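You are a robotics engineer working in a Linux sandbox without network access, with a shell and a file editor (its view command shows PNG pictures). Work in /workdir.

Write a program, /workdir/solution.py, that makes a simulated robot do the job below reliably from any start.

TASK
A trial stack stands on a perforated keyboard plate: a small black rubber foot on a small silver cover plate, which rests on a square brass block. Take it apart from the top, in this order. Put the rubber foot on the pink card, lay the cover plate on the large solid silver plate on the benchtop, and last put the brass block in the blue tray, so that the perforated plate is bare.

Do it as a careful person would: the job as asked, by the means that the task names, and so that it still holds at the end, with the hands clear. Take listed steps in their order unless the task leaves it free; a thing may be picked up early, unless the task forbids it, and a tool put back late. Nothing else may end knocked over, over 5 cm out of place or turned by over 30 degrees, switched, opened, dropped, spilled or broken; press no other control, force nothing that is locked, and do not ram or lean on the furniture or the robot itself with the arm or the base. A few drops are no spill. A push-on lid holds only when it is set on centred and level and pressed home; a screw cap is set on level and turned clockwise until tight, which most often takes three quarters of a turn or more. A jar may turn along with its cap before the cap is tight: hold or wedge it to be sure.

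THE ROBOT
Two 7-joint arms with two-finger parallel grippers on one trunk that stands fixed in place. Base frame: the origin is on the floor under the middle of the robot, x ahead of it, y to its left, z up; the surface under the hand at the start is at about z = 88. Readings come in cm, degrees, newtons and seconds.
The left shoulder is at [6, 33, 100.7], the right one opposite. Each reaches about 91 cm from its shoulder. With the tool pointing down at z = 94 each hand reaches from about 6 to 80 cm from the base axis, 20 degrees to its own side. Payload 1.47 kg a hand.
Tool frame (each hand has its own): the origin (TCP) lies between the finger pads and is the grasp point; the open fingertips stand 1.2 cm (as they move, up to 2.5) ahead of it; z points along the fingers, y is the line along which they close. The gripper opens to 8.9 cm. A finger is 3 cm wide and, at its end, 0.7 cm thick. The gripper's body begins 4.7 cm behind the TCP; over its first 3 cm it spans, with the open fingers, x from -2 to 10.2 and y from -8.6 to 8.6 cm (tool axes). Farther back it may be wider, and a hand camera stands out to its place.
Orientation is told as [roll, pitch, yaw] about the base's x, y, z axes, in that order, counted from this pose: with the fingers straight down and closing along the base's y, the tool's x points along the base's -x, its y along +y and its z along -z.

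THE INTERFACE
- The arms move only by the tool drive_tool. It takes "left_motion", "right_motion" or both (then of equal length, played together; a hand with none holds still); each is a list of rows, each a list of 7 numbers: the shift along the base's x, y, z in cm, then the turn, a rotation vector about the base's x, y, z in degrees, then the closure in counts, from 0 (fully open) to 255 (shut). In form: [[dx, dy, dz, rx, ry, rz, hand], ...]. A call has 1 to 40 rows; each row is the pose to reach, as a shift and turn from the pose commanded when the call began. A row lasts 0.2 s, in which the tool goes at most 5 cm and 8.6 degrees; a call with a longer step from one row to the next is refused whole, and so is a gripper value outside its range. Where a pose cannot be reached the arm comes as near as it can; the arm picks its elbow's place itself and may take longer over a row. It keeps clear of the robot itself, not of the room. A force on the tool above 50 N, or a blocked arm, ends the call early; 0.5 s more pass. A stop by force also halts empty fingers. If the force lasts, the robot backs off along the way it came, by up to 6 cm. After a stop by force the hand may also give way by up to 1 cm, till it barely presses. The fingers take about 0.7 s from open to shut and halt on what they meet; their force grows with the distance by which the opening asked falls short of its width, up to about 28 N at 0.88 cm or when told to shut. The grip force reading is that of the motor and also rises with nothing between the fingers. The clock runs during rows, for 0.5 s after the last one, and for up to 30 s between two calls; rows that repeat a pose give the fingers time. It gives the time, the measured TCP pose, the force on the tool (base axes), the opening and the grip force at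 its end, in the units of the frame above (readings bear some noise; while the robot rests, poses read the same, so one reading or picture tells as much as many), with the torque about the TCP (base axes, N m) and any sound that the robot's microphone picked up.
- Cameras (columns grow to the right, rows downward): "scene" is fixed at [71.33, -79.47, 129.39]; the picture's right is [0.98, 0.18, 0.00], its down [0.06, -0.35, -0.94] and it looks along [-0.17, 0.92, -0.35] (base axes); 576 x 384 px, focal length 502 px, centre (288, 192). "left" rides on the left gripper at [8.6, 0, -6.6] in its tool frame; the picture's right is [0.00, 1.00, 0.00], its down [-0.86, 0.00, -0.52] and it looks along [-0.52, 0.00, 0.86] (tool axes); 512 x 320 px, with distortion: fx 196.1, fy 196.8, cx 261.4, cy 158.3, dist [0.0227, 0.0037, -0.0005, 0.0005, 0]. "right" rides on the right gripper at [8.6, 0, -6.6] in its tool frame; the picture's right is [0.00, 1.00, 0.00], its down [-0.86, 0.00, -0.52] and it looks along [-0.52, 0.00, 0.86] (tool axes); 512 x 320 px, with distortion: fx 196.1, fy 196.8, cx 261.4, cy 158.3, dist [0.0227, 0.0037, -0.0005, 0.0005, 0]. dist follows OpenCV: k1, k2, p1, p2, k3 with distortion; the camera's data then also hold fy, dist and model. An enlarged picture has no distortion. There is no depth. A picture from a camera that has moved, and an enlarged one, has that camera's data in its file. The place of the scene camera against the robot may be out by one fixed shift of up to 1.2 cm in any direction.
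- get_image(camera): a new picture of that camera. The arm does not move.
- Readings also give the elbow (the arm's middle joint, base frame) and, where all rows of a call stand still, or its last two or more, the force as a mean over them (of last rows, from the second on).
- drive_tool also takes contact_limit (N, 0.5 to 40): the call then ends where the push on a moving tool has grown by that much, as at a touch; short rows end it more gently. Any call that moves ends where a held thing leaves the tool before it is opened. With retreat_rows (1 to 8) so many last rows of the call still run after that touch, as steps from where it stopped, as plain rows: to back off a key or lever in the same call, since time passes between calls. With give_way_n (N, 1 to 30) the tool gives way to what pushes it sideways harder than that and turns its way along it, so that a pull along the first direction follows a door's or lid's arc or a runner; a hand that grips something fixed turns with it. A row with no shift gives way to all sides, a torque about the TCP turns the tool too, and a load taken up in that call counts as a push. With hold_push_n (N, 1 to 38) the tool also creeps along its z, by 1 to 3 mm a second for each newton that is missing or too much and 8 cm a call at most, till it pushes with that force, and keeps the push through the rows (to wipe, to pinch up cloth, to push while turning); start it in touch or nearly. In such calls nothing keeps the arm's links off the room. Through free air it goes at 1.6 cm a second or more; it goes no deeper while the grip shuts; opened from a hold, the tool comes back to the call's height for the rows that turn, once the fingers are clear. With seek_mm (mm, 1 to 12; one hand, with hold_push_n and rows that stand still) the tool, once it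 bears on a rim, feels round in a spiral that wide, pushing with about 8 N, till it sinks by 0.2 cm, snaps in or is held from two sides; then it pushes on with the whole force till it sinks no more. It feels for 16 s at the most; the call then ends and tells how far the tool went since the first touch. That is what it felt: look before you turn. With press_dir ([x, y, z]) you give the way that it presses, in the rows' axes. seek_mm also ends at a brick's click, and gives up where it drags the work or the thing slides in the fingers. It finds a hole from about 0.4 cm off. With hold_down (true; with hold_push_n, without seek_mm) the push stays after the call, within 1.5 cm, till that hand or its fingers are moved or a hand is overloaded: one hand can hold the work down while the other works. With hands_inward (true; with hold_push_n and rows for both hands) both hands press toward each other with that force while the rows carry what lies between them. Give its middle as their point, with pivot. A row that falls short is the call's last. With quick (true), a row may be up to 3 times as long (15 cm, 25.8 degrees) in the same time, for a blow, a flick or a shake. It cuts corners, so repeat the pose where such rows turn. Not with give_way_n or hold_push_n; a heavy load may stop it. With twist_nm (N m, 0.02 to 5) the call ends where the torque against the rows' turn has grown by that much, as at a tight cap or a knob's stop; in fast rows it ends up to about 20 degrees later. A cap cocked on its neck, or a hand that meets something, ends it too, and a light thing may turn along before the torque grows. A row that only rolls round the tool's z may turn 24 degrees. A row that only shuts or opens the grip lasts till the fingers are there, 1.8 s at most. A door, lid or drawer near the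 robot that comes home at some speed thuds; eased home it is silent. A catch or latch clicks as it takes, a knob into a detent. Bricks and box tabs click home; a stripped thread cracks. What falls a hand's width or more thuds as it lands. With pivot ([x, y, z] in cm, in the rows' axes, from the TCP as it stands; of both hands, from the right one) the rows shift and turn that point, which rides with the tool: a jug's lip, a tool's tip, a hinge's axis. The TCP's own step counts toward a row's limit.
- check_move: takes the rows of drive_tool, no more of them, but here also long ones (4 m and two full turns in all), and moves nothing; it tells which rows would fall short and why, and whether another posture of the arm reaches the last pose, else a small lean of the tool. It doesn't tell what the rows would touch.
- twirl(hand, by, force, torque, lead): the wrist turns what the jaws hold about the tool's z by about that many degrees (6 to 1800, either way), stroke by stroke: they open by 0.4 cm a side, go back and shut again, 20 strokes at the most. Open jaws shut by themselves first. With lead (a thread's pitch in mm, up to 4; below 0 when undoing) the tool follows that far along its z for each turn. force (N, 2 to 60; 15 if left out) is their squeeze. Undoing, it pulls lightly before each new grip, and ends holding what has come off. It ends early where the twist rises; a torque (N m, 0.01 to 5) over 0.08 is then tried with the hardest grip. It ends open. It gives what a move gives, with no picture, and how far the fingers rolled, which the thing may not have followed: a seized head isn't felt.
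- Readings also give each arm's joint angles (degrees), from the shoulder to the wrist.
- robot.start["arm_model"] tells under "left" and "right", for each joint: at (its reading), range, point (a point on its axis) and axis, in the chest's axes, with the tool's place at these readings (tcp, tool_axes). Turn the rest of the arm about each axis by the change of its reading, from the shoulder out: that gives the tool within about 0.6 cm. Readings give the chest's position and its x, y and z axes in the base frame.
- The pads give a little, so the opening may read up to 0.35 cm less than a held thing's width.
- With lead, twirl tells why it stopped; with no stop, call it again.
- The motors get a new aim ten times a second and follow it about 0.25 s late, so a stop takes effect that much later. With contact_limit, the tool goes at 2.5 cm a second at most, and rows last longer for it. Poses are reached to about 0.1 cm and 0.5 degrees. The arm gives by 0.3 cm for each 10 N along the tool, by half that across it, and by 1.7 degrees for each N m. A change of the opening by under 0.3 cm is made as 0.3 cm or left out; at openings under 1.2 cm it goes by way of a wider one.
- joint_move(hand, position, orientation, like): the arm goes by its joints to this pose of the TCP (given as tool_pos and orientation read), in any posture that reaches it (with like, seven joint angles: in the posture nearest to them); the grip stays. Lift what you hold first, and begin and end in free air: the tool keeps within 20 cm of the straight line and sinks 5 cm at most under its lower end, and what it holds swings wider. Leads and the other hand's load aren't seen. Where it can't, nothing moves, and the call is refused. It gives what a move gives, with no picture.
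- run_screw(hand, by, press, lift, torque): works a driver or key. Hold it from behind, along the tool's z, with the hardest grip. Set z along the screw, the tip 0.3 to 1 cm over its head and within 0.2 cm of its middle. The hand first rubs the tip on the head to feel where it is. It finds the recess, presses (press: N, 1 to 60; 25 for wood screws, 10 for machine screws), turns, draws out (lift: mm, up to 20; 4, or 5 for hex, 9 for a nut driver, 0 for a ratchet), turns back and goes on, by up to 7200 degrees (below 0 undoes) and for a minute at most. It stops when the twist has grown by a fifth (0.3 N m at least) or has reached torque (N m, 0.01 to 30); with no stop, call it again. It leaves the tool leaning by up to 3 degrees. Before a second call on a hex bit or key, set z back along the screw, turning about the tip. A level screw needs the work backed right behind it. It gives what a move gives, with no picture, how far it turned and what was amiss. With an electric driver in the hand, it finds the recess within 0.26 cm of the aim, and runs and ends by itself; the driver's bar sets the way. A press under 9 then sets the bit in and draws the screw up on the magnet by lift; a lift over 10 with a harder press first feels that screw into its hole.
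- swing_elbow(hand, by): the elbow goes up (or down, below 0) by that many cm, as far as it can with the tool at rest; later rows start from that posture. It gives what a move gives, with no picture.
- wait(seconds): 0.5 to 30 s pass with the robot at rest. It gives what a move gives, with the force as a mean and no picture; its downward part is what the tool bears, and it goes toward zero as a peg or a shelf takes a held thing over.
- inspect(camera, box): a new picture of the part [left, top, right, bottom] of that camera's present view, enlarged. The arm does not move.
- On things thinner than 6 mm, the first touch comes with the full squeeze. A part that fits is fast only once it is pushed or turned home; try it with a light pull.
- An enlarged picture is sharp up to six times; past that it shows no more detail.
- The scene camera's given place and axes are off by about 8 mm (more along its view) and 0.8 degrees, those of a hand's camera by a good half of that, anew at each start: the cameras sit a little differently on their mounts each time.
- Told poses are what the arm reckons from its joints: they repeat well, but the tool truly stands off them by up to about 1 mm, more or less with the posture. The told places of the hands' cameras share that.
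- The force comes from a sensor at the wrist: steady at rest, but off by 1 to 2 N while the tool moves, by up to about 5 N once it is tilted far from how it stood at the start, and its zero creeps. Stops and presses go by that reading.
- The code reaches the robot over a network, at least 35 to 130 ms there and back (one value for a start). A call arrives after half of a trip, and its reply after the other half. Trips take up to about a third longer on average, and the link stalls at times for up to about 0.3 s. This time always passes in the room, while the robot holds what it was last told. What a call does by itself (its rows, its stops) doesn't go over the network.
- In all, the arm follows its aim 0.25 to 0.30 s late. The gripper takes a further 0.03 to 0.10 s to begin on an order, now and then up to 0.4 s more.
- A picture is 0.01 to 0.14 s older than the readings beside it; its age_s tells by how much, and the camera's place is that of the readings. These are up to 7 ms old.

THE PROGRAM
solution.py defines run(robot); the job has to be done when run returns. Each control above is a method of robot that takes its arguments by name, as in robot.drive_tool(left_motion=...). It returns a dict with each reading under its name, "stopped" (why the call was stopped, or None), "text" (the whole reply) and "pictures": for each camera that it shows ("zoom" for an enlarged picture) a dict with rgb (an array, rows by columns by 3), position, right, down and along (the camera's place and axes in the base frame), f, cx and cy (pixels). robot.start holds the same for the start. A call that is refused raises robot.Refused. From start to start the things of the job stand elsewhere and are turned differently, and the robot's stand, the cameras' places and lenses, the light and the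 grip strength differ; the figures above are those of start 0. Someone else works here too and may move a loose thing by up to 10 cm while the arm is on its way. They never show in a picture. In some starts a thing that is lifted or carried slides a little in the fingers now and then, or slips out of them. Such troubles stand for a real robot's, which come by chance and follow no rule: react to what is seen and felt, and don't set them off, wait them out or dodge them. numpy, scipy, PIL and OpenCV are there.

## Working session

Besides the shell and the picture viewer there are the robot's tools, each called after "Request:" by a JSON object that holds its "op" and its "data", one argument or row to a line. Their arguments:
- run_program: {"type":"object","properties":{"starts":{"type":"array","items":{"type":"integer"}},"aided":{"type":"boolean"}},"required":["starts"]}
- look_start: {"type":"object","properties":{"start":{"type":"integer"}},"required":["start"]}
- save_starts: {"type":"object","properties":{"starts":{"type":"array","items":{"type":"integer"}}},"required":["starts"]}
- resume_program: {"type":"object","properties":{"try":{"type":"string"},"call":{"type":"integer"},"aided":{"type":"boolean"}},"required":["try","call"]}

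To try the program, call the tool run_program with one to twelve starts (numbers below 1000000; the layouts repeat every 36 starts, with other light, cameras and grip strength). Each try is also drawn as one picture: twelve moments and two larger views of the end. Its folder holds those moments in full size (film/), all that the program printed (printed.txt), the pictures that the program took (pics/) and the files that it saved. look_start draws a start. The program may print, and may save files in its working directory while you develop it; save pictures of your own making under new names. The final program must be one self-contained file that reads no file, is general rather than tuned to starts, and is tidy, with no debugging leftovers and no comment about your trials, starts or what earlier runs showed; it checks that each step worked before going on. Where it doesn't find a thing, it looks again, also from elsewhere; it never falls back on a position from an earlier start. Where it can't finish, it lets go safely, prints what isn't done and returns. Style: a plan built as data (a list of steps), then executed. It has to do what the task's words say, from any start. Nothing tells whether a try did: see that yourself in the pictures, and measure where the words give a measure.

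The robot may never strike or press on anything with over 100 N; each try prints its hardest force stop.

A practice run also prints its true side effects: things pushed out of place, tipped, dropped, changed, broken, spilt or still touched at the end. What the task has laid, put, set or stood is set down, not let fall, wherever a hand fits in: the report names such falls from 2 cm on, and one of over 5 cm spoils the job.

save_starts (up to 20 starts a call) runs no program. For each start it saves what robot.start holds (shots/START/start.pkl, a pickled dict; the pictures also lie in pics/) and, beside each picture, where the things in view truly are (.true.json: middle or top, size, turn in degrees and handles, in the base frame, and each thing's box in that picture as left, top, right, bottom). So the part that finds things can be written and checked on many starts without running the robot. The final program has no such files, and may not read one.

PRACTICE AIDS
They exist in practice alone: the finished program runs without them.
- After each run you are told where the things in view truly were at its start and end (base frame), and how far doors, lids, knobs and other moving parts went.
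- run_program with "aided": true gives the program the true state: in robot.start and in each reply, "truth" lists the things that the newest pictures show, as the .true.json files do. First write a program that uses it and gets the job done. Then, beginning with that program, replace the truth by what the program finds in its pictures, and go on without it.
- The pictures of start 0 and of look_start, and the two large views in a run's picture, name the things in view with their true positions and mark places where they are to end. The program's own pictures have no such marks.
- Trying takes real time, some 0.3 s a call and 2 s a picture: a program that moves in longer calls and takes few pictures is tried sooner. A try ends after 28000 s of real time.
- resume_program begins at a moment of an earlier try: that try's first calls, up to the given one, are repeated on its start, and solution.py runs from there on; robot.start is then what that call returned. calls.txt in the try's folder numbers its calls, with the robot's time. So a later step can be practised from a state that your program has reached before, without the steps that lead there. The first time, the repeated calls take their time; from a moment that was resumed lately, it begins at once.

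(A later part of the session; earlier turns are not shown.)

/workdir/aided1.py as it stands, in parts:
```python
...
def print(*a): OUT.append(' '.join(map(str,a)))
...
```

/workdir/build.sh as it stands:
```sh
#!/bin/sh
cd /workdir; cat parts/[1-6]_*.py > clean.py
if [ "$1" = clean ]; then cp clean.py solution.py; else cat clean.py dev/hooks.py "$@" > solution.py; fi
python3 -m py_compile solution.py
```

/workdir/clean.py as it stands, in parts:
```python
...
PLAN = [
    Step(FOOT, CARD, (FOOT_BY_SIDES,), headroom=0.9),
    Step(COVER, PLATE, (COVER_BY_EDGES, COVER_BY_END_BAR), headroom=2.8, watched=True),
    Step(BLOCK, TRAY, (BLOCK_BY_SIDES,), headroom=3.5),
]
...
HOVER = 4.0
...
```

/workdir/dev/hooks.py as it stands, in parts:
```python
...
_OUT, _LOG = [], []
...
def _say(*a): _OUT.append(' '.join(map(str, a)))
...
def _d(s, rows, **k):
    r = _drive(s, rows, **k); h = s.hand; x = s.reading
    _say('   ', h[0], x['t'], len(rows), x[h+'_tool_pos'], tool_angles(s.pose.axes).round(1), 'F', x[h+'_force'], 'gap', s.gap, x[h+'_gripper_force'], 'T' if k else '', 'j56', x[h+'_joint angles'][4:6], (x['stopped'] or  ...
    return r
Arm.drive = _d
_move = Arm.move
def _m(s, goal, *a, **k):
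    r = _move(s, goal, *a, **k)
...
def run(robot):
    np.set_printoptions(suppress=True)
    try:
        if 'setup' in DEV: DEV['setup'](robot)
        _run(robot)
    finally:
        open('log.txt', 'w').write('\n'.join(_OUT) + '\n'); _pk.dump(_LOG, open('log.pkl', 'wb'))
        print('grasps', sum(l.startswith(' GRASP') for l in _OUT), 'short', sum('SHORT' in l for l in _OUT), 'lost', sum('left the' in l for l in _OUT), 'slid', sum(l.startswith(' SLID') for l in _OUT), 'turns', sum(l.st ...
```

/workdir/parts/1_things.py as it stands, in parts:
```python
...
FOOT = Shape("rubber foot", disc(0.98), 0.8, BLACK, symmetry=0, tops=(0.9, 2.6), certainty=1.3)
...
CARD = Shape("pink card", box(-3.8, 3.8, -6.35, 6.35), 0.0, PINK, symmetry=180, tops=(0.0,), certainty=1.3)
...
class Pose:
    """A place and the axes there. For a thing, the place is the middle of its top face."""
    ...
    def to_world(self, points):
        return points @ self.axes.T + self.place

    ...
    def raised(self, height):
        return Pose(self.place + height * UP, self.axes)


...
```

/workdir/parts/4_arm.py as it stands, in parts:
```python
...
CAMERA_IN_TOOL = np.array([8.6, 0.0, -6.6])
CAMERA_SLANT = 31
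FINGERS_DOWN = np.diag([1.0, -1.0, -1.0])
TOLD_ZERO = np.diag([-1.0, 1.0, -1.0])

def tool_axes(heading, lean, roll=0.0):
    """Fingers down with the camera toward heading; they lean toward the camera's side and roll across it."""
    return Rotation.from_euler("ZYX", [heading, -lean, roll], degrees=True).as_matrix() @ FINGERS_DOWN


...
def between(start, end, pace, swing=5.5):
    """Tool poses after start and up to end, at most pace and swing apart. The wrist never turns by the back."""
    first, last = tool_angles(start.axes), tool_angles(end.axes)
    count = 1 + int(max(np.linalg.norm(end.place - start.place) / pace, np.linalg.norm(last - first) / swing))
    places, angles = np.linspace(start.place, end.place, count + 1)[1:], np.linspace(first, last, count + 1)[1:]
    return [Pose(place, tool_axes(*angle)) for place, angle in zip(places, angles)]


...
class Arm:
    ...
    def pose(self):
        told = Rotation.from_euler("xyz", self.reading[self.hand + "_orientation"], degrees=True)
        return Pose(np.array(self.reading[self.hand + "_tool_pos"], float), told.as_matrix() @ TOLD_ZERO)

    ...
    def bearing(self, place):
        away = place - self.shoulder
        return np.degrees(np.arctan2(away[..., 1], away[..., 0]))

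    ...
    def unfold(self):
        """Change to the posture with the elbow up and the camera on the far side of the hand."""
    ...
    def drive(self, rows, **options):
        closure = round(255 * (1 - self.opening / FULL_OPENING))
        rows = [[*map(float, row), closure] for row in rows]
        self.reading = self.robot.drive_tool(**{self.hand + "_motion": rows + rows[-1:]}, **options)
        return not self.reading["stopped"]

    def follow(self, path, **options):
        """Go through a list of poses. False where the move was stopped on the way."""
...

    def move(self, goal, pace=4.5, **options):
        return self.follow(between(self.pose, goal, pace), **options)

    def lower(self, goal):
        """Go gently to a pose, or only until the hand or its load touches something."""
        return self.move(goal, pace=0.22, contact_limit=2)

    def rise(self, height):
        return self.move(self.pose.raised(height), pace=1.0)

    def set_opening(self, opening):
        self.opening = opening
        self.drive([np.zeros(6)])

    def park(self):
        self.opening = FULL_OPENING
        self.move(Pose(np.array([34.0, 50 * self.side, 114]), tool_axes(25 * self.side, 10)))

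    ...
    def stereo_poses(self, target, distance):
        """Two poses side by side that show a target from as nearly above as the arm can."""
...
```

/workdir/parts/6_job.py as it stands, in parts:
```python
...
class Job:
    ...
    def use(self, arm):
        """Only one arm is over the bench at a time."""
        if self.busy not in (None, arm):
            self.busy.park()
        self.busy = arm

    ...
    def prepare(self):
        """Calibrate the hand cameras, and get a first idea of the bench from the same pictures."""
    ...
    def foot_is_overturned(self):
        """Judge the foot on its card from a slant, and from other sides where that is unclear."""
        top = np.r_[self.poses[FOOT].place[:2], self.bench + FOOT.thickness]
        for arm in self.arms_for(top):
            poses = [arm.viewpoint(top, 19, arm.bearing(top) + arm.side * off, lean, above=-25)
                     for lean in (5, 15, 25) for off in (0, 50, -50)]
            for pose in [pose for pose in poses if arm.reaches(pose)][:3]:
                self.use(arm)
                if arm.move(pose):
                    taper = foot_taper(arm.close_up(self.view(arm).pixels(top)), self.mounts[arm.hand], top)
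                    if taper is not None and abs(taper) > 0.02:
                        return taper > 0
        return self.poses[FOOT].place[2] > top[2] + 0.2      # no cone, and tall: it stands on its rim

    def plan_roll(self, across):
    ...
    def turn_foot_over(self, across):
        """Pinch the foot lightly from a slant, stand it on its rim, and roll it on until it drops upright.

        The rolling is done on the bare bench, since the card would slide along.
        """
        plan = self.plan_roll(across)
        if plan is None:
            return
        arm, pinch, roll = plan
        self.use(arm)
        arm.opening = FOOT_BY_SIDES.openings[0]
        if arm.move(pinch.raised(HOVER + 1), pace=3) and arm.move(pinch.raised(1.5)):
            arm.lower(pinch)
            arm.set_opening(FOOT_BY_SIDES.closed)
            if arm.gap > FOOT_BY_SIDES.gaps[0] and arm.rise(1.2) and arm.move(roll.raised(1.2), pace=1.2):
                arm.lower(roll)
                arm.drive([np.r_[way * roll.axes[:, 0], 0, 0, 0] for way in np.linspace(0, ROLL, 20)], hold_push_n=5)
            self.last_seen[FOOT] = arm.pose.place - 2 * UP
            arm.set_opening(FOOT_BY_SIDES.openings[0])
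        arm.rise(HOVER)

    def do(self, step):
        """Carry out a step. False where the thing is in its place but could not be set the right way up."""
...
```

```bash
cd /workdir && awk '/INVERTED 95/{f=1} f{print; n++} n>22{exit}' runs/021_start13/log.txt | cut -c1-170; echo; awk '/ TURN/{f=1} f{print; n++} n>58{exit}' runs/021_start4/log.txt | cut -c1-250
```

```text
 INVERTED 95
    l 208.6 18 [35.79, 14.0, 97.59] [-13.3  32.9  -0.2] F [0.3, 0.0, 0.3] gap 8.88 0.0  j56 [3.2, 30.2] 
    l 210.2 3 [38.08, 24.07, 97.6] [-13.9  32.9   0.4] F [0.0, -0.1, 0.2] gap 8.88 0.0  j56 [-1.0, 31.3] 
  FIND rubber foot 2 [43.95 17.26 88.93] yaw -0.0 tilt 0.0 [0.69, 0.41, 0.34] [0.69, 0.48, 0.64]
  FIND pink card 2 [43.8  17.59 88.04] yaw 0.1 tilt 0.0 [0.87, 0.55, 0.53] [1.0, 0.56, 0.6]
 PLACED? rubber foot True
    l 212.8 6 [50.28, 14.7, 93.44] [-22.3   5.2  -0.2] F [-0.5, 0.1, 0.0] gap 8.88 0.1  j56 [0.3, 50.9] 
 TAPER None
    l 216.0 10 [50.01, 20.42, 93.52] [27.6  4.9 -0.1] F [-0.2, 0.2, 0.1] gap 8.88 0.0  j56 [-4.2, 52.9] 
 TAPER None
    l 221.0 19 [45.99, 10.69, 93.45] [-72.8   4.8   0.4] F [-0.2, 0.0, 0.5] gap 8.88 0.0  j56 [4.2, 52.6] 
 TAPER None
    l 225.8 18 [33.95, 50.06, 113.95] [25.3 10.2 -0.4] F [0.1, 0.0, 0.2] gap 8.88 0.1  j56 [-7.9, 83.3] 
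    r 230.4 18 [48.1, 22.79, 93.47] [52.8  4.9  0. ] F [0.1, 0.3, 0.9] gap 8.88 0.0  j56 [-0.9, 73.4] 
 TAPER None
    r 233.6 10 [50.68, 17.53, 93.41] [3.1 5.  0. ] F [0.0, 0.3, 0.6] gap 8.88 0.1  j56 [2.4, 71.1] 
 TAPER None
    r 238.6 19 [42.49, 23.89, 93.54] [102.8   5.2  -0.1] F [0.1, 0.0, 0.4] gap 8.88 0.1  j56 [-5.6, 71.3] 
 TAPER None
    r 244.7 24 [33.93, -50.06, 113.98] [-24.9   9.9   0.2] F [0.2, 0.2, 0.5] gap 8.88 0.0  j56 [-14.4, 85.2] 
    l 250.4 24 [44.06, 18.62, 95.5] [-93.2  60.1   0.8] F [-0.5, 0.4, 0.4] gap 2.97 0.0  j56 [10.2, 45.5] 
    l 251.5 1 [43.94, 18.59, 91.97] [-92.1  59.8  -0.4] F [-0.1, 0.6, 0.4] gap 2.97 0.1  j56 [9.1, 42.3] 
    l 254.0 7 [44.03, 18.61, 90.57] [-92.5  60.3   0.1] F [0.0, 0.7, 0.6] gap 2.97 0.0 T j56 [8.5, 40.8] stopped in row 8 (left hand): the force on the tool changed by as

 TURN 70
    l 125.5 6 [43.39, 2.08, 104.52] [-17.4  33.2  -0.1] F [0.4, 0.3, 0.7] gap 8.88 0.1  j56 [-49.7, 47.6] 
    l 127.3 4 [47.68, 15.89, 104.26] [-17.5  32.9  -0.3] F [0.2, 0.2, 0.4] gap 8.88 0.0  j56 [-56.2, 50.1] 
    l 131.6 16 [53.61, 7.74, 95.69] [-99.5  58.3   0.3] F [1.0, -0.2, 1.2] gap 2.97 0.0  j56 [-43.4, 56.4] 
    l 132.6 1 [53.71, 7.93, 92.11] [-99.   57.9  -0.2] F [0.9, 0.1, 0.9] gap 2.97 0.0  j56 [-46.3, 55.3] 
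    l 134.9 7 [53.81, 7.68, 91.35] [-100.7   57.1    1.7] F [1.2, -0.1, 1.2] gap 2.97 0.1 T j56 [-47.2, 54.2] 
   !!! SHORT [53.66  7.82 90.64] [-59.3, 93.0, 92.4, 115.4, -47.2, 54.2, -57.5] []
    l 135.8 1 [53.73, 7.69, 91.48] [-101.3   57.1    2.3] F [1.1, 0.1, 1.1] gap 1.56 0.1  j56 [-47.3, 54.3] stopped in row 1 (left hand): the arm was blocked (forearm on something outside); the comm
    l 137.1 1 [53.81, 7.72, 91.4] [-101.5   57.     2.5] F [1.1, -0.1, 1.0] gap 2.97 0.0  j56 [-47.4, 54.2] 
    l 139.1 5 [53.82, 7.74, 95.34] [-101.3   57.1    2.3] F [1.1, 0.1, 1.0] gap 2.97 0.1  j56 [-44.3, 56.2] 
    l 143.2 16 [48.54, 14.72, 98.47] [-16.5  33.2  -0.5] F [0.3, 0.4, 0.3] gap 8.88 0.0  j56 [-63.2, 39.3] 
    l 144.8 3 [45.48, 4.67, 98.44] [-16.8  33.1   0.4] F [0.1, 0.5, 0.3] gap 8.88 0.1  j56 [-57.4, 38.1] 
  FIND rubber foot 2 [53.86  6.42 89.06] yaw 0.0 tilt 0.0 [0.92, 0.25, 0.22] [1.0, 0.44, 0.44]
  FIND pink card 2 [53.96  7.87 88.02] yaw 0.9 tilt 0.0 [0.86, 0.56, 0.55] [1.0, 0.64, 0.63]
 PLACED? rubber foot True
    l 147.2 6 [59.81, 3.18, 93.43] [-29.1   4.6  -0.2] F [-0.1, 0.2, 0.4] gap 8.88 0.0  j56 [-36.5, 68.6] 
 TAPER 0.04227655159446033
 TURN 70
    l 149.5 6 [43.7, 1.96, 104.41] [-17.3  33.1  -0. ] F [0.5, 0.4, 0.4] gap 8.88 0.0  j56 [-50.7, 48.1] 
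    l 151.3 4 [48.14, 15.81, 104.37] [-17.2  33.1  -0.1] F [0.4, 0.2, 0.7] gap 8.88 0.0  j56 [-57.2, 50.6] 
    l 155.6 16 [54.08, 7.84, 95.68] [-100.1   58.1    1. ] F [1.1, -0.2, 1.1] gap 2.97 0.1  j56 [-44.2, 57.2] 
    l 156.6 1 [54.05, 7.77, 93.39] [-98.8  57.6  -0.6] F [1.1, 0.2, 1.0] gap 2.97 0.0  j56 [-45.9, 57.0] stopped in row 2 (left hand): the arm was blocked; the commanded pose is now the measured 
    l 158.5 5 [54.12, 7.83, 97.46] [-98.9  57.6  -0.5] F [0.9, -0.2, 1.0] gap 2.97 0.1  j56 [-42.8, 58.9] 
    l 162.7 16 [48.72, 13.49, 98.05] [-17.4  33.1   0. ] F [0.1, 0.2, 0.7] gap 8.85 0.1  j56 [-64.5, 39.3] 
    l 164.3 3 [45.58, 3.52, 97.98] [-17.4  33.    0. ] F [0.4, 0.0, 0.4] gap 8.85 0.0  j56 [-59.2, 38.2] 
  FIND rubber foot 2 [53.86  6.38 88.97] yaw -0.0 tilt 0.0 [0.93, 0.29, 0.26] [1.0, 0.5, 0.52]
  FIND pink card 2 [53.95  7.85 88.02] yaw 0.9 tilt 0.0 [0.86, 0.56, 0.55] [1.0, 0.65, 0.64]
 PLACED? rubber foot True
    l 166.7 6 [59.81, 3.09, 93.49] [-29.2   5.2  -0.1] F [0.1, 0.1, 0.1] gap 8.85 0.1  j56 [-38.1, 68.5] 
 TAPER 0.04462921244337165
 TURN -20
    l 169.2 6 [43.76, 1.91, 104.36] [-17.4  32.5   0. ] F [0.3, 0.6, 0.6] gap 8.85 0.1  j56 [-50.9, 49.1] 
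    l 171.0 4 [48.13, 15.86, 104.34] [-17.7  33.4   0. ] F [0.4, 0.6, 0.4] gap 8.85 0.1  j56 [-59.1, 51.8] 
    l 173.0 5 [52.5, 6.55, 95.72] [-8.8 57.7 -0.2] F [-0.1, 1.0, 0.3] gap 3.03 0.0  j56 [-113.2, 25.2] 
    l 174.1 1 [52.53, 6.61, 92.15] [-9.1 58.1  0.2] F [0.0, 0.7, -0.1] gap 3.03 0.0  j56 [-123.4, 21.2] 
    l 176.4 7 [52.43, 6.63, 90.63] [-9.1 58.1  0.3] F [0.4, 0.9, 0.3] gap 3.03 0.0 T j56 [-127.7, 20.0] 
    l 177.6 1 [52.42, 6.63, 90.64] [-9.1 58.1  0.2] F [0.4, 0.6, 1.0] gap 1.92 6.3  j56 [-127.7, 20.0] 
    l 178.9 2 [52.44, 6.66, 91.79] [-9.1 58.1  0.3] F [-0.1, 0.6, 0.0] gap 1.92 6.4  j56 [-124.3, 21.0] 
    l 182.0 11 [46.02, 4.67, 92.12] [-9.  -0.  -0.2] F [-0.2, 0.1, 0.4] gap 1.92 6.4  j56 [14.2, 57.8] 
    l 183.9 6 [46.15, 4.7, 91.26] [-9.  -0.  -0.2] F [0.0, 0.1, 1.0] gap 1.92 6.6 T j56 [15.7, 56.7] stopped in row 7 (left hand): the force on the tool changed by as much as was asked; the c
    l 188.8 20 [47.85, 4.39, 90.55] [-9.  -0.  -0.2] F [-0.5, 0.4, 2.6] gap 1.92 5.7 T j56 [20.3, 57.6] 
    l 190.1 1 [47.84, 4.37, 90.51] [-9.  -0.  -0.2] F [-0.4, -1.0, 2.2] gap 2.91 0.1  j56 [20.3, 57.5] 
    l 191.9 5 [47.86, 4.45, 94.46] [-9.   0.1 -0.2] F [0.3, 0.0, 0.0] gap 2.97 0.2  j56 [16.6, 62.7] 
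    l 194.2 7 [43.09, 11.73, 97.44] [-20.7  32.9  -0.1] F [0.2, 0.5, 0.3] gap 8.88 0.1  j56 [-59.1, 36.3] 
    l 195.8 3 [39.42, 1.91, 97.54] [-20.7  32.9  -0.1] F [0.8, 0.5, 0.5] gap 8.88 0.1  j56 [-53.9, 36.0] 
  FIND rubber foot 2 [47.26  4.42 88.57] yaw 0.0 tilt 0.0 [0.82, 0.26, 0.24] [1.0, 0.65, 0.69]
  FIND pink card 2 [53.96  7.85 88.02] yaw 0.9 tilt 0.0 [0.88, 0.57, 0.56] [0.99, 0.65, 0.65]
 PLACED? rubber foot False
 GRASP rubber foot ('left', 1.95, 3.0, array([ 0.  , -0.  ,  1.65]), array([-30.,   0.,  -0.])) 0.4
    l 198.8 7 [47.34, 4.42, 94.26] [-29.7   0.1   0.3] F [0.1, 0.3, 0.5] gap 2.97 0.1  j56 [18.1, 62.7] 
  FIND rubber foot 1 [47.19  4.49 88.57] yaw 0.0 tilt 0.0 [0.88, 0.22, 0.21] [1.0, 0.31, 0.5]
    l 200.1 1 [47.15, 4.58, 93.16] [-30.2   0.1   0.3] F [0.2, 0.1, 0.2] gap 2.97 0.0  j56 [18.7, 61.0] 
    l 203.6 14 [47.19, 4.38, 90.51] [-30.2  -0.2  -0.1] F [0.1, 0.3, 0.9] gap 2.97 0.1 T j56 [22.7, 58.3] stopped in row 15 (left hand): the force on the tool changed by as much as was asked; the 
    l 204.7 1 [47.19, 4.38, 90.51] [-30.2  -0.1  -0.1] F [0.1, 0.3, 0.7] gap 2.97 0.1  j56 [22.8, 58.3] 
    l 206.0 1 [47.21, 4.39, 90.54] [-30.2  -0.1  -0.1] F [0.3, 0.8, 1.2] gap 1.89 7.1  j56 [22.7, 58.3] 
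    l 207.2 2 [47.19, 4.39, 91.62] [-30.2  -0.1  -0.1] F [0.1, 0.0, 0.3] gap 1.89 6.3  j56 [21.5, 59.7] 
    l 209.5 7 [53.93, 7.76, 91.71] [-30.2  -0.1  -0.1] F [0.2, 0.1, 0.2] gap 1.89 6.1  j56 [28.4, 64.7] 
  FIND pink card 1 [53.91  7.91 88.02] yaw 0.8 tilt 0.0 [0.6, 0.42, 0.37] [1.0, 0.73, 0.53]
    l 211.8 7 [53.97, 7.78, 90.58] [-30.2  -0.2  -0.1] F [0.1, 0.2, 0.4] gap 1.89 6.8 T j56 [29.5, 63.4] stopped in row 7 (left hand): the force on the tool changed by as much as was asked; the c
```

```bash
cd /workdir && python3 - <<'EOF'
def sub(f,a,b):
    s=open(f).read(); assert s.count(a)==1,(f,a,s.count(a)); open(f,'w').write(s.replace(a,b))
sub('parts/6_job.py',"        return self.poses[FOOT].place[2] > top[2] + 0.2      # no cone, and tall: it stands on its rim\n","        return True     # no side shows a cone, so it stands on its rim\n")
sub('parts/4_arm.py','''    def move(self, goal, pace=4.5, **options):
        return self.follow(between(self.pose, goal, pace), **options)
''','''    def move(self, goal, pace=4.5, **options):
        return self.follow(between(self.pose, goal, pace), **options)

    def raise_elbow(self):
        """The arm lets its elbow drift; a low one would bring the forearm down on the bench."""
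        if self.reading[self.hand + "_elbow"][2] < self.shoulder[2] + ELBOW_HEIGHT:
            self.reading = self.robot.swing_elbow(hand=self.hand, by=20)
''')
sub('parts/4_arm.py','CAMERA_SLANT = 31\n','CAMERA_SLANT = 31\nELBOW_HEIGHT = 14\n')
sub('parts/6_job.py','''        if arm.move(pinch.raised(HOVER + 1), pace=3) and arm.move(pinch.raised(1.5)):
            arm.lower(pinch)
''','''        if arm.move(pinch.raised(2 * HOVER), pace=3):
            arm.raise_elbow()
            arm.move(pinch.raised(1.5))
            arm.lower(pinch)
''')
sub('dev/hooks.py',"'j56', x[h+'_joint angles'][4:6],","'E', x[h+'_elbow'][2], 'j', [round(j) for j in x[h+'_joint angles']],")
sub('dev/hooks.py',"_move = Arm.move\n","""_re = Arm.raise_elbow
def _r(s):
    b = s.reading; _re(s)
    if s.reading is not b: _say('   ELBOW', b[s.hand + '_elbow'], '->', s.reading[s.hand + '_elbow'], s.reading['t'] - b['t'], s.reading[s.hand + '_joint angles'], s.reading['stopped'], s.reading['text'][:150].replace('\\n', '|'))
Arm.raise_elbow = _r
_move = Arm.move
""")
sub('dev/hooks.py',"'none', sum(","'blocked', sum('blocked' in l for l in _OUT), 'elbow', min(float(l.split(' E ')[1].split()[0]) for l in _OUT if ' E ' in l), 'none', sum(")
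EOF
cat > dev/x_inv.py <<'EOF'

# dev: overturn the foot on the card several times and let the program's own routine right it
def _run(robot):
    job = Job(robot); job.prepare(); step = PLAN[0]; job.do(step)
    rng = np.random.default_rng(int(robot.start['pictures']['scene']['rgb'].sum()))
    def truth(a):
        return [t for t in robot.get_image(camera=a.hand)['truth'] if t['name'] == 'rubber foot' and 'centre' in t][0]
    for k in range(3):
        a = job.arms[0]; job.use(a); c = job.poses[FOOT].place
        h = a.bearing(c) - 60
        def tool(lean, dh=0):
            axes = tool_axes(h + dh, lean); pose = Pose(np.r_[c[:2], 88.25] - axes @ (-1.25, 0, 2.3), axes)
            return pose.raised(max(0, 87.9 - min(pose.to_world(np.array([x, 0, 2.55]))[2] for x in (-1.5, 1.5))))
        a.opening = 3.0; a.move(tool(60).raised(8)); a.raise_elbow(); a.move(tool(60).raised(1.5)); a.lower(tool(60))
        if k == 0:
            a.set_opening(0); a.rise(1.5); a.move(tool(-20).raised(1.5)); a.lower(tool(-20))
        else:
            dh = rng.uniform(-20, 130)
            a.set_opening(1.6); a.rise(1.5); a.move(tool(-24, dh).raised(1.5)); a.lower(tool(-24, dh)); a.drive([np.zeros(6)] * 8, hold_push_n=7)
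        a.set_opening(3.2); a.rise(4); a.park(); a.unfold(); a.move(a.stereo_poses(c, 22)[0])
        t0 = truth(a)['tilt']; n = len(_OUT); _say(' INVERTED', t0)
        try: job.do(step)
        except Trouble as e: print('trouble', e); break
        print(t0, '->', truth(job.busy)['tilt'], 'turns', sum(l.startswith(' TURN') for l in _OUT[n:]), 'grasps', sum(l.startswith(' GRASP') for l in _OUT[n:]), ''.join('N' if 'None' in l else '-' if '-0' in l else '+' for l in _OUT[n:] if l.startswith(' TAPER')), job.poses[CARD].place.round(1))
EOF
./build.sh dev/x_inv.py
```

```text
(no output)
```

Request:
{"op": "run_program", "data": {
  "starts": [4,5,13,8],
  "aided": true
}}

```text
start 4: the program ran to its end; ended at 384 s after 226 calls; force stops 0; side effects: none; picture: runs/022_start4/film.png
truly, at the start (base frame, cm): rubber foot middle [71.5, 4.4, 90.4], turned -90.0 degrees; index card middle [53.5, 8.0, 88.0], turned -90.0 degrees; arrow key cover plate middle [71.5, 4.3, 89.9], turned -90.0 degrees; short base plate middle [80.7, -13.6, 88.1], turned -91.0 degrees; brass case foot middle [71.5, 4.2, 89.0], turned -90.0 degrees; finished parts tray top [56.8, -6.0, 88.3], turned 163.0 degrees; finished parts tray middle [56.8, -6.0, 89.0], turned 163.0 degrees
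truly, at the end (base frame, cm): rubber foot middle [59.9, 10.4, 88.4], turned 29.0 degrees; index card middle [59.8, 10.4, 88.0], turned -90.0 degrees; arrow key cover plate middle [72.3, 3.3, 89.9], turned -89.0 degrees; short base plate middle [80.7, -13.6, 88.1], turned -91.0 degrees; brass case foot middle [71.7, 4.1, 89.0], turned -91.0 degrees; finished parts tray top [56.8, -6.0, 88.3], turned 163.0 degrees; number-pad switch plate middle [80.2, 4.1, 88.1], turned -90.0 degrees; finished parts tray middle [56.8, -6.0, 89.0], turned 163.0 degrees; divider strip middle [75.0, 19.3, 88.1], turned -91.0 degrees; five-light frame plate middle [76.4, 39.0, 88.2], turned -91.0 degrees; blue test key middle [65.0, -45.8, 91.5], slid to -0.0 (shut 0.0, open 0.4); green test key middle [65.0, -43.4, 91.5], slid to -0.0 (shut 0.0, open 0.4); yellow test key middle [65.0, -41.0, 91.5], slid to -0.0 (shut 0.0, open 0.4); red test key middle [65.0, -38.6, 91.5], slid to -0.0 (shut 0.0, open 0.4); red-stem key switch middle [64.7, -56.5, 89.2], turned -66.0 degrees; brown-stem key switch middle [64.7, -59.8, 89.2], turned -96.0 degrees
truly, parts that move: blue test key slides from 0 (shut) to 4 (open) mm: -0 at the start, -0 to -0 on the way, -0 at the end; green test key slides from 0 (shut) to 4 (open) mm: -0 at the start, -0 to -0 on the way, -0 at the end; yellow test key slides from 0 (shut) to 4 (open) mm: -0 at the start, -0 to -0 on the way, -0 at the end; red test key slides from 0 (shut) to 4 (open) mm: -0 at the start, -0 to -0 on the way, -0 at the end; key tester switch turns from 9 (shut) to -9 (open) degrees: 9 at the start, 9 to 9 on the way, 9 at the end
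180 -> 0 turns 1 grasps 1 +- [59.2 10.4 88. ]
180 -> 0 turns 1 grasps 1 +- [59.5 10.4 88. ]
180 -> 0 turns 1 grasps 1 +- [59.8 10.4 88. ]
grasps 4 short 2 lost 0 slid 0 turns 3 blocked 0 elbow 104.6 none 0

start 5: the program ran to its end; ended at 365 s after 223 calls; force stops 0; side effects: none; picture: runs/022_start5/film.png
truly, at the start (base frame, cm): rubber foot middle [71.5, -0.6, 90.4], turned -90.0 degrees; index card middle [53.5, 3.0, 88.0], turned -90.0 degrees; arrow key cover plate middle [71.5, -0.7, 89.9], turned -90.0 degrees; short base plate middle [80.7, -18.6, 88.1], turned -91.0 degrees; brass case foot middle [71.5, -0.8, 89.0], turned -90.0 degrees; finished parts tray top [51.0, -36.6, 88.3], turned -14.0 degrees; finished parts tray middle [51.0, -36.6, 89.0], turned -14.0 degrees
truly, at the end (base frame, cm): rubber foot middle [53.7, 2.8, 88.4], turned 70.0 degrees; index card middle [53.6, 2.9, 88.0], turned -90.0 degrees; arrow key cover plate middle [71.5, -0.8, 89.9], turned -92.0 degrees; short base plate middle [80.7, -18.6, 88.1], turned -91.0 degrees; brass case foot middle [71.5, -0.8, 89.0], turned -90.0 degrees; finished parts tray top [51.0, -36.6, 88.3], turned -14.0 degrees; number-pad switch plate middle [80.0, -0.6, 88.1], turned -89.0 degrees; divider strip middle [75.0, 14.3, 88.1], turned -91.0 degrees; finished parts tray middle [51.0, -36.6, 89.0], turned -14.0 degrees; blue test key middle [65.0, -50.8, 91.5], slid to -0.0 (shut 0.0, open 0.4); green test key middle [65.0, -48.4, 91.5], slid to -0.0 (shut 0.0, open 0.4); yellow test key middle [65.0, -46.0, 91.5], slid to -0.0 (shut 0.0, open 0.4); red test key middle [65.0, -43.6, 91.5], slid to -0.0 (shut 0.0, open 0.4); red-stem key switch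 middle [64.7, -61.5, 89.2], turned -66.0 degrees; key tester middle [68.0, -48.0, 89.4], turned -90.0 degrees; brown-stem key switch middle [64.7, -64.8, 89.2], turned -96.0 degrees
truly, parts that move: yellow test key slides from 0 (shut) to 4 (open) mm: -0 at the start, -0 to -0 on the way, -0 at the end; green test key slides from 0 (shut) to 4 (open) mm: -0 at the start, -0 to -0 on the way, -0 at the end; red test key slides from 0 (shut) to 4 (open) mm: -0 at the start, -0 to -0 on the way, -0 at the end; blue test key slides from 0 (shut) to 4 (open) mm: -0 at the start, -0 to -0 on the way, -0 at the end; key tester switch turns from 9 (shut) to -9 (open) degrees: 9 at the start, 9 to 9 on the way, 9 at the end
180 -> 0 turns 1 grasps 1 +- [53.8  2.9 88. ]
180 -> 0 turns 1 grasps 1 +- [53.7  2.9 88. ]
180 -> 0 turns 1 grasps 1 +- [53.6  2.9 88. ]
grasps 4 short 2 lost 0 slid 0 turns 3 blocked 0 elbow 112.9 none 0

start 13: the program ran to its end; ended at 328 s after 188 calls; force stops 0; side effects: none; picture: runs/022_start13/film.png
truly, at the start (base frame, cm): rubber foot middle [61.5, 14.4, 90.4], turned -90.0 degrees; index card middle [43.5, 18.0, 88.0], turned -90.0 degrees; arrow key cover plate middle [61.5, 14.3, 89.9], turned -90.0 degrees; short base plate middle [70.7, -3.6, 88.1], turned -91.0 degrees; brass case foot middle [61.5, 14.2, 89.0], turned -90.0 degrees; finished parts tray top [30.5, 13.1, 88.3], turned -146.0 degrees; finished parts tray middle [30.5, 13.1, 89.0], turned -146.0 degrees; red test key middle [55.0, -28.6, 91.5], slid to -0.0 (shut 0.0, open 0.4); yellow test key middle [55.0, -31.0, 91.5], slid to -0.0 (shut 0.0, open 0.4); green test key middle [55.0, -33.4, 91.5], slid to -0.0 (shut 0.0, open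 0.4); blue test key middle [55.0, -35.8, 91.5], slid to -0.0 (shut 0.0, open 0.4); key tester middle [58.0, -33.0, 89.4], turned -90.0 degrees; number-pad switch plate middle [70.0, 14.4, 88.1], turned -89.0 degrees; divider strip middle [65.0, 29.3, 88.1], turned -91.0 degrees
truly, at the end (base frame, cm): rubber foot middle [44.5, 18.4, 88.4], turned 139.0 degrees; index card middle [43.8, 17.8, 88.0], turned -90.0 degrees; arrow key cover plate middle [61.7, 14.3, 89.8], turned -91.0 degrees; short base plate middle [70.7, -3.6, 88.1], turned -91.0 degrees; brass case foot middle [61.5, 14.2, 89.0], turned -90.0 degrees; finished parts tray top [30.5, 13.1, 88.3], turned -146.0 degrees; number-pad switch plate middle [70.0, 14.4, 88.1], turned -89.0 degrees; finished parts tray middle [30.5, 13.1, 89.0], turned -146.0 degrees; divider strip middle [65.0, 29.3, 88.1], turned -91.0 degrees; keycap middle [53.0, -62.8, 91.1], turned -90.0 degrees; brown-stem key switch middle [54.7, -49.8, 89.2], turned -96.0 degrees; blue-stem key switch middle [54.6, -54.0, 89.2], turned -71.0 degrees; red-stem key switch middle [54.7, -46.5, 89.2], turned -66.0 degrees; keycap middle [53.0, -66.0, 91.1], turned -90.0 degrees; blue test key middle [55.0, -35.8, 91.5], slid to -0.0 (shut 0.0, open 0.4); switch tray middle [56.5, -50.0, 88.9], turned -88.0 degrees
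truly, parts that move: red test key slides from 0 (shut) to 4 (open) mm: -0 at the start, -0 to -0 on the way, -0 at the end; yellow test key slides from 0 (shut) to 4 (open) mm: -0 at the start, -0 to -0 on the way, -0 at the end; green test key slides from 0 (shut) to 4 (open) mm: -0 at the start, -0 to -0 on the way, -0 at the end; blue test key slides from 0 (shut) to 4 (open) mm: -0 at the start, -0 to -0 on the way, -0 at the end; key tester switch turns from 9 (shut) to -9 (open) degrees: 9 at the start, 9 to 9 on the way, 9 at the end
180 -> 0 turns 1 grasps 1 +- [43.8 17.9 88. ]
180 -> 0 turns 1 grasps 1 +- [43.9 17.9 88. ]
0 -> 0 turns 0 grasps 0 - [43.8 17.7 88. ]
grasps 3 short 1 lost 1 slid 0 turns 2 blocked 0 elbow 105.1 none 0

start 8: the program ran to its end; ended at 952 s after 596 calls; force stops 0; side effects: none; picture: runs/022_start8/film.png
truly, at the start (base frame, cm): rubber foot middle [71.5, 4.4, 90.4], turned -90.0 degrees; index card middle [53.5, 8.0, 88.0], turned -90.0 degrees; arrow key cover plate middle [71.5, 4.3, 89.9], turned -90.0 degrees; short base plate middle [80.7, -13.6, 88.1], turned -91.0 degrees; brass case foot middle [71.5, 4.2, 89.0], turned -90.0 degrees; finished parts tray top [41.2, -32.5, 88.3], turned -173.0 degrees; finished parts tray middle [41.2, -32.5, 89.0], turned -173.0 degrees; red test key middle [65.0, -38.6, 91.5], slid to -0.0 (shut 0.0, open 0.4); yellow test key middle [65.0, -41.0, 91.5], slid to -0.0 (shut 0.0, open 0.4); green test key middle [65.0, -43.4, 91.5], slid to -0.0 (shut 0.0, open 0.4)
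truly, at the end (base frame, cm): rubber foot middle [53.6, 8.1, 88.4], turned -24.0 degrees; index card middle [53.6, 8.2, 88.0], turned -90.0 degrees; arrow key cover plate middle [71.9, 4.2, 89.8], turned -91.0 degrees; short base plate middle [80.7, -13.6, 88.1], turned -91.0 degrees; brass case foot middle [71.5, 4.2, 89.0], turned -90.0 degrees; finished parts tray top [41.2, -32.5, 88.3], turned -173.0 degrees; number-pad switch plate middle [80.0, 4.4, 88.1], turned -89.0 degrees; divider strip middle [75.0, 19.3, 88.1], turned -91.0 degrees; finished parts tray middle [41.2, -32.5, 89.0], turned -173.0 degrees; five-light frame plate middle [76.4, 39.0, 88.2], turned -91.0 degrees; blue test key middle [65.0, -45.8, 91.5], slid to -0.0 (shut 0.0, open 0.4); green test key middle [65.0, -43.4, 91.5], slid to -0.0 (shut 0.0, open 0.4); yellow test key middle [65.0, -41.0, 91.5], slid to -0.0 (shut 0.0, open 0.4); red test key middle [65.0, -38.6, 91.5], slid to -0.0 (shut 0.0, open 0.4); red-stem key switch middle [64.7, -56.5, 89.2], turned -66.0 degrees; brown-stem key switch middle [64.7, -59.8, 89.2], turned -96.0 degrees
truly, parts that move: red test key slides from 0 (shut) to 4 (open) mm: -0 at the start, -0 to -0 on the way, -0 at the end; yellow test key slides from 0 (shut) to 4 (open) mm: -0 at the start, -0 to -0 on the way, -0 at the end; green test key slides from 0 (shut) to 4 (open) mm: -0 at the start, -0 to -0 on the way, -0 at the end; blue test key slides from 0 (shut) to 4 (open) mm: -0 at the start, -0 to -0 on the way, -0 at the end; key tester switch turns from 9 (shut) to -9 (open) degrees: 9 at the start, 9 to 9 on the way, 9 at the end
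180 -> 0 turns 4 grasps 5 ++NNNNNNNNNNNN- [53.4  8.  88.2]
180 -> 0 turns 1 grasps 1 +- [53.2  8.  88.2]
180 -> 0 turns 5 grasps 7 +NNNNNNNNNNNNNNNNNN+- [53.5  8.2 88.2]
grasps 15 short 3 lost 1 slid 0 turns 10 blocked 0 elbow 112.19 none 4
```

```bash
cd /workdir && grep -h "SHORT\|ELBOW" runs/022_*/log.txt | cut -c1-260; echo; awk '/ INVERTED/{f=1} f{print; n++} n>150{exit}' runs/022_start8/log.txt | grep -v "TAPER None\|pink card\|gap 8.8" | cut -c1-140 | head -75
```

```text
   ELBOW [5.79, 62.4, 105.1] -> [2.5, 49.69, 125.12] 1.9000000000000057 [-117.6, 38.7, 117.2, 148.2, 36.4, 45.0, -104.9] None t: 102.7|left_tool_pos: [43.34, 19.09, 98.46]|left_orientation: [0.2, 59.9, 98.1]|left_force: [-0.2, 0.1, 0.3]|left_wrist_torque: [0.0
   ELBOW [4.29, 59.31, 114.59] -> [3.2, 37.99, 129.9] 2.0999999999999943 [29.4, -17.9, -34.6, 144.7, 59.5, 62.4, -121.4] None t: 201.4|left_tool_pos: [43.85, 19.06, 98.46]|left_orientation: [-0.1, 60.1, 98.2]|left_force: [-0.1, 0.3, 0.3]|left_wrist_torque: [0.
   !!! SHORT [45.67 16.85 95.09] [55.9, 8.5, -33.7, 110.0, 0.5, 80.4, -13.9] []
   !!! SHORT [61.    9.54 94.91] [23.2, 63.5, 0.5, 23.8, -0.7, 116.4, -0.7] ['left hand out of reach, approached as far as the arm can: row 4 (row 4: the arm is stretched; short by 0.9 cm and 0.0 degrees)']
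   !!! SHORT [61.46 11.27 94.92] [29.9, 46.1, -29.2, 57.4, 34.4, 100.8, 34.7] []
   !!! SHORT [55.73  3.78 94.93] [17.7, 36.2, 8.1, 70.5, 13.7, 89.6, 48.2] []
   !!! SHORT [55.38  1.46 94.92] [36.6, 54.9, -7.3, 37.0, 1.8, 112.2, -9.6] []
   !!! SHORT [55.35  8.82 94.95] [46.9, 36.1, -40.9, 78.0, 36.3, 94.9, 31.8] []
   !!! SHORT [54.61  6.42 94.94] [39.8, 40.7, -14.6, 62.4, 2.1, 100.8, -18.7] []
   !!! SHORT [60.6   6.73 95.1 ] [39.0, 28.5, -17.0, 82.9, 8.5, 70.0, -77.9] []

 INVERTED 180
  FIND rubber foot 2 [53.51  6.55 89.15] yaw -0.0 tilt 0.0 [0.94, 0.21, 0.2] [1.0, 0.7, 0.27]
 PLACED? rubber foot True
 TAPER 0.04372082969328092
 TURN 70
    l 159.4 16 [53.71, 7.95, 98.84] [-99.   58.2  -0.1] F [-0.3, 0.1, -0.4] gap 3.04 0.0  E 127.91 j [19, 14, -13, 110, 64, 77, -122] 
    l 160.7 2 [53.78, 7.91, 92.26] [-99.3  58.2   0.1] F [-0.2, 0.4, -0.4] gap 3.04 0.0  E 126.49 j [18, 20, -12, 113, 67, 73, -130] 
    l 162.9 7 [53.77, 7.91, 90.82] [-99.3  58.2   0.2] F [0.0, 0.1, -0.3] gap 3.04 0.0 T E 126.11 j [18, 21, -12, 113, 68, 73, -131] 
    l 164.4 1 [53.73, 7.87, 90.83] [-99.2  57.8   0.1] F [-0.2, 0.3, -0.4] gap 1.88 11.6  E 126.21 j [18, 21, -12, 113, 68, 72, -131] 
    l 165.7 2 [53.71, 7.89, 92.03] [-99.2  57.8   0.1] F [0.1, 0.2, -0.8] gap 1.88 11.8  E 126.49 j [18, 20, -12, 113, 67, 73, -130] 
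    l 168.7 11 [46.48, 6.55, 92.26] [-99.   -0.3   0.1] F [0.1, 0.2, -0.2] gap 1.88 11.8  E 129.4 j [41, 5, -8, 118, 0, 57, -66] 
    l 170.6 6 [46.42, 6.49, 91.34] [-99.    0.2  -0.2] F [0.5, -0.2, 0.3] gap 1.88 11.9 T E 129.31 j [41, 6, -8, 119, 1, 55, -67] stopped in
    l 175.5 20 [46.28, 4.98, 91.12] [-98.8  -0.1  -0.1] F [0.7, 3.4, 3.9] gap 1.88 11.2 T E 129.08 j [41, 8, -7, 118, 1, 55, -65] 
    l 177.1 1 [46.27, 4.95, 91.13] [-98.8  -0.1  -0.1] F [0.1, 0.3, -0.2] gap 3.0 0.1  E 129.08 j [41, 8, -7, 117, 1, 55, -65] 
    l 179.0 5 [46.13, 4.85, 94.89] [-98.8  -0.1  -0.1] F [-0.1, 0.1, -0.2] gap 3.0 0.1  E 129.41 j [41, 5, -6, 114, 1, 61, -64] 
  FIND rubber foot 2 [46.75  7.68 89.01] yaw -0.0 tilt 0.0 [0.85, 0.38, 0.27] [1.0, 0.54, 0.62]
 PLACED? rubber foot False
 GRASP rubber foot ('left', 1.95, 3.0, array([ 0.  , -0.  ,  1.65]), array([-30.,   0.,   0.])) 0.1
    l 187.3 7 [46.75, 7.74, 94.7] [-30.    0.1   0.1] F [0.2, 0.2, -0.4] gap 2.96 0.1  E 129.71 j [30, 3, 2, 117, 0, 60, 2] 
  FIND rubber foot 1 [46.75  7.71 89.01] yaw 0.0 tilt 0.0 [0.84, 0.22, 0.18] [1.0, 0.0, 0.0]
    l 188.4 1 [46.82, 7.69, 93.59] [-30.   -0.4  -0.3] F [0.1, 0.2, -0.2] gap 2.96 0.1  E 129.6 j [30, 4, 2, 117, 0, 59, 2] 
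    l 192.1 14 [46.72, 7.74, 90.57] [-30.    0.2   0.1] F [0.2, 0.1, -0.4] gap 2.96 0.0 T E 129.32 j [30, 6, 2, 121, 0, 53, 2] 
    l 193.2 1 [46.72, 7.74, 90.59] [-30.    0.2   0.1] F [0.2, 0.2, -0.3] gap 2.96 0.1  E 129.4 j [30, 6, 2, 121, 0, 53, 2] 
    l 194.4 1 [46.72, 7.73, 90.59] [-30.    0.2   0.1] F [0.0, -0.1, -0.3] gap 1.88 10.3  E 129.4 j [30, 6, 2, 121, 0, 53, 2] 
    l 195.7 2 [46.72, 7.72, 91.63] [-30.    0.3   0. ] F [-0.1, 0.0, -0.3] gap 1.88 10.1  E 129.48 j [29, 5, 2, 120, 0, 55, 2] 
    l 197.7 6 [53.57, 7.92, 91.63] [-29.9  -0.2   0.2] F [0.2, 0.1, -0.3] gap 1.88 10.2  E 127.48 j [27, 16, 1, 106, -1, 59, -2] 
    l 199.9 8 [53.58, 7.89, 90.59] [-30.   -0.2   0.2] F [0.1, 0.2, 0.3] gap 1.88 9.8 T E 127.31 j [27, 16, 1, 106, -1, 58, -2] stopped in r
    l 201.1 1 [53.58, 7.89, 90.59] [-30.   -0.2   0.2] F [0.0, 0.2, -0.1] gap 3.2 0.1  E 127.31 j [27, 16, 1, 106, -1, 58, -2] 
    l 203.0 5 [53.55, 7.92, 94.64] [-30.   -0.2   0.2] F [0.0, 0.0, -0.5] gap 3.2 0.0  E 127.89 j [27, 14, 1, 103, -1, 63, -2] 
  FIND rubber foot 2 [53.67  7.87 89.09] yaw -0.0 tilt 0.0 [0.94, 0.19, 0.19] [1.0, 0.23, 0.59]
 PLACED? rubber foot True
 TAPER 0.043866602261611466
 TURN 70
    l 217.7 16 [53.9, 9.25, 98.77] [-97.7  57.7   0.2] F [-0.1, 0.3, -0.4] gap 3.04 0.1  E 115.09 j [117, -60, -91, 117, -5, 47, -78] 
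    l 218.9 2 [53.88, 9.24, 92.24] [-97.6  58.1  -0.5] F [0.0, 0.0, -0.5] gap 3.04 0.0  E 112.7 j [119, -64, -98, 119, -8, 43, -82] 
    l 221.2 7 [53.88, 9.24, 90.88] [-97.7  58.1  -0.4] F [-0.1, 0.3, -0.5] gap 3.04 0.1 T E 112.19 j [120, -65, -99, 119, -9, 42, -83] 
    l 222.7 1 [53.88, 9.24, 90.88] [-97.2  58.1  -0.4] F [-0.1, 0.0, -0.1] gap 1.88 12.1  E 112.21 j [120, -65, -99, 120, -8, 41, -83] 
    l 223.9 2 [53.83, 9.26, 92.05] [-97.2  58.1  -0.5] F [-0.3, 0.4, -0.4] gap 1.88 11.8  E 112.71 j [119, -64, -98, 119, -8, 42, -82] 
    l 227.0 11 [61.04, 8.72, 92.29] [-98.1  -0.1   0.2] F [-0.2, -0.2, -0.4] gap 1.88 11.6  E 121.4 j [164, -40, -125, 86, -33, 72, -55] 
    l 229.0 6 [60.98, 8.62, 91.28] [-98.   -0.    0.1] F [0.2, 0.3, 0.3] gap 1.88 11.4 T E 121.09 j [164, -40, -125, 87, -34, 71, -54] stopp
    l 233.8 20 [60.91, 7.18, 91.06] [-97.8  -0.4   0.3] F [0.0, 3.7, 4.7] gap 1.88 11.0 T E 120.7 j [166, -41, -126, 85, -35, 71, -52] 
    l 235.5 1 [60.89, 7.15, 91.07] [-97.9  -0.4   0.3] F [-0.1, -0.1, -0.1] gap 3.0 0.1  E 120.7 j [166, -41, -125, 85, -35, 71, -52] 
    l 237.4 5 [60.73, 6.92, 94.77] [-97.9   0.1   0.1] F [0.0, 0.1, -0.3] gap 3.0 0.0  E 121.19 j [166, -40, -123, 82, -34, 76, -53] 
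  FIND rubber foot 2 [61.04  8.33 89.49] yaw 0.0 tilt 0.0 [0.67, 0.29, 0.29] [0.79, 0.58, 0.62]
 PLACED? rubber foot False
 GRASP rubber foot ('left', 1.95, 3.0, array([ 0.  , -0.  ,  1.65]), array([-30.,  -0.,  -0.])) 0.1
    l 245.8 7 [60.98, 8.31, 95.16] [-29.8   0.1   0.1] F [0.0, -0.1, -0.3] gap 2.96 0.0  E 122.2 j [167, -37, -128, 82, -30, 75, 12] 
  FIND rubber foot 1 None [0.56, 0.45, 0.26] [0.67, 0.76, 0.88]
    l 247.0 1 [61.11, 8.34, 94.16] [-30.3   0.2   0.1] F [-0.1, 0.0, 0.0] gap 2.96 0.1  E 121.79 j [166, -38, -126, 83, -32, 74, 12] 
    l 250.7 14 [61.03, 8.31, 91.13] [-29.8   0.1   0.1] F [0.1, 0.3, -0.2] gap 2.96 0.0 T E 121.09 j [166, -40, -127, 86, -33, 70, 14] 
    l 251.7 1 [61.02, 8.32, 91.11] [-29.8   0.1   0.1] F [-0.2, 0.1, -0.2] gap 2.96 0.1  E 121.09 j [166, -40, -127, 86, -33, 70, 14] 
    l 253.0 1 [61.03, 8.32, 91.11] [-30.3  -0.4   0.2] F [-0.1, 0.2, -0.1] gap 1.56 0.0  E 121.01 j [166, -40, -127, 86, -34, 71, 13] 
    l 254.2 1 [61.03, 8.31, 91.11] [-30.3  -0.4   0.2] F [-0.1, 0.2, -0.2] gap 2.96 0.1  E 121.01 j [166, -40, -127, 86, -34, 71, 13] 
    l 256.1 5 [60.97, 8.27, 95.16] [-30.3  -0.4   0.2] F [-0.1, 0.1, -0.4] gap 2.96 0.1  E 121.69 j [166, -39, -125, 82, -32, 77, 12] 
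  FIND rubber foot 2 [61.15  8.35 89.15] yaw 0.0 tilt 0.0 [0.69, 0.29, 0.29] [0.67, 0.52, 0.56]
 PLACED? rubber foot False
 GRASP rubber foot ('left', 1.95, 3.0, array([0.  , 0.  , 1.65]), array([ 0., -0.,  0.])) 0.1
    l 262.6 7 [61.14, 8.39, 94.71] [ 0.  -0.1  0.1] F [-0.1, 0.2, -0.5] gap 2.96 0.0  E 121.9 j [167, -38, -128, 82, -30, 75, 42] 
  FIND rubber foot 1 None [0.39, 0.38, 0.32] [0.58, 0.46, 0.69]
    l 263.8 1 [61.15, 8.32, 93.87] [ 0.  -0.   0.1] F [-0.1, 0.1, -0.4] gap 2.96 0.0  E 121.62 j [166, -39, -126, 83, -32, 74, 42] 
    l 267.6 15 [61.19, 8.34, 90.73] [ 0.   0.2 -0.2] F [-0.3, 0.1, 0.0] gap 2.96 0.1 T E 121.01 j [165, -40, -127, 87, -34, 70, 44] 
    l 268.7 1 [61.2, 8.37, 90.75] [ 0.  -0.1  0.1] F [-0.1, 0.4, 0.2] gap 2.96 0.1  E 120.92 j [166, -41, -127, 86, -34, 71, 44] 
    l 270.0 1 [61.2, 8.37, 90.76] [ 0.  -0.1  0.1] F [-0.2, 0.1, 0.0] gap 1.56 0.1  E 120.92 j [166, -41, -127, 86, -34, 71, 44] 
    l 271.2 1 [61.2, 8.36, 90.76] [ 0.  -0.1  0.1] F [-0.1, -0.1, 0.2] gap 2.96 0.0  E 120.92 j [166, -41, -127, 86, -34, 71, 44] 
    l 273.1 5 [61.16, 8.38, 94.8] [ 0.  -0.1  0.1] F [0.1, 0.1, -0.6] gap 2.96 0.1  E 121.59 j [166, -39, -125, 82, -32, 76, 43] 
  FIND rubber foot 2 [61.1   8.26 89.32] yaw 0.0 tilt 0.0 [0.7, 0.3, 0.26] [0.62, 0.54, 0.6]
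 PLACED? rubber foot False
 GRASP rubber foot ('left', 1.95, 3.0, array([ 0.  , -0.  ,  1.65]), array([-60.,  -0.,  -0.])) 0.1
    l 280.5 11 [61.14, 8.3, 94.93] [-59.7   0.1   0.2] F [-0.3, 0.2, 0.1] gap 2.96 0.1  E 122.61 j [59, 35, -48, 83, 26, 73, -51] 
  FIND rubber foot 1 [60.97  8.43 89.32] yaw 0.0 tilt 0.0 [0.74, 0.29, 0.26] [0.75, 0.5, 0.42]
    l 281.7 1 [60.91, 8.42, 94.05] [-60.2   0.1   0.3] F [-0.2, 0.4, 0.1] gap 2.96 0.0  E 122.69 j [59, 35, -48, 85, 26, 72, -52] 
    l 285.8 15 [61.0, 8.45, 90.87] [-60.2  -0.3  -0.4] F [-0.2, 0.5, 0.0] gap 2.96 0.0 T E 121.69 j [59, 38, -48, 86, 29, 69, -53] 
    l 286.9 1 [61.0, 8.43, 90.91] [-60.2   0.3  -0.2] F [-0.3, 0.1, 0.2] gap 2.96 0.0  E 121.81 j [59, 37, -48, 87, 29, 68, -54] 
    l 288.1 1 [61.04, 8.45, 90.92] [-60.    0.2   0. ] F [-0.2, 0.0, -0.1] gap 1.76 3.8  E 121.8 j [60, 37, -48, 87, 29, 68, -53] 
    l 289.2 1 [61.04, 8.49, 91.59] [-59.9   0.2   0. ] F [-0.3, 0.3, -0.1] gap 1.76 3.2  E 121.99 j [60, 37, -48, 87, 29, 69, -53] 
```

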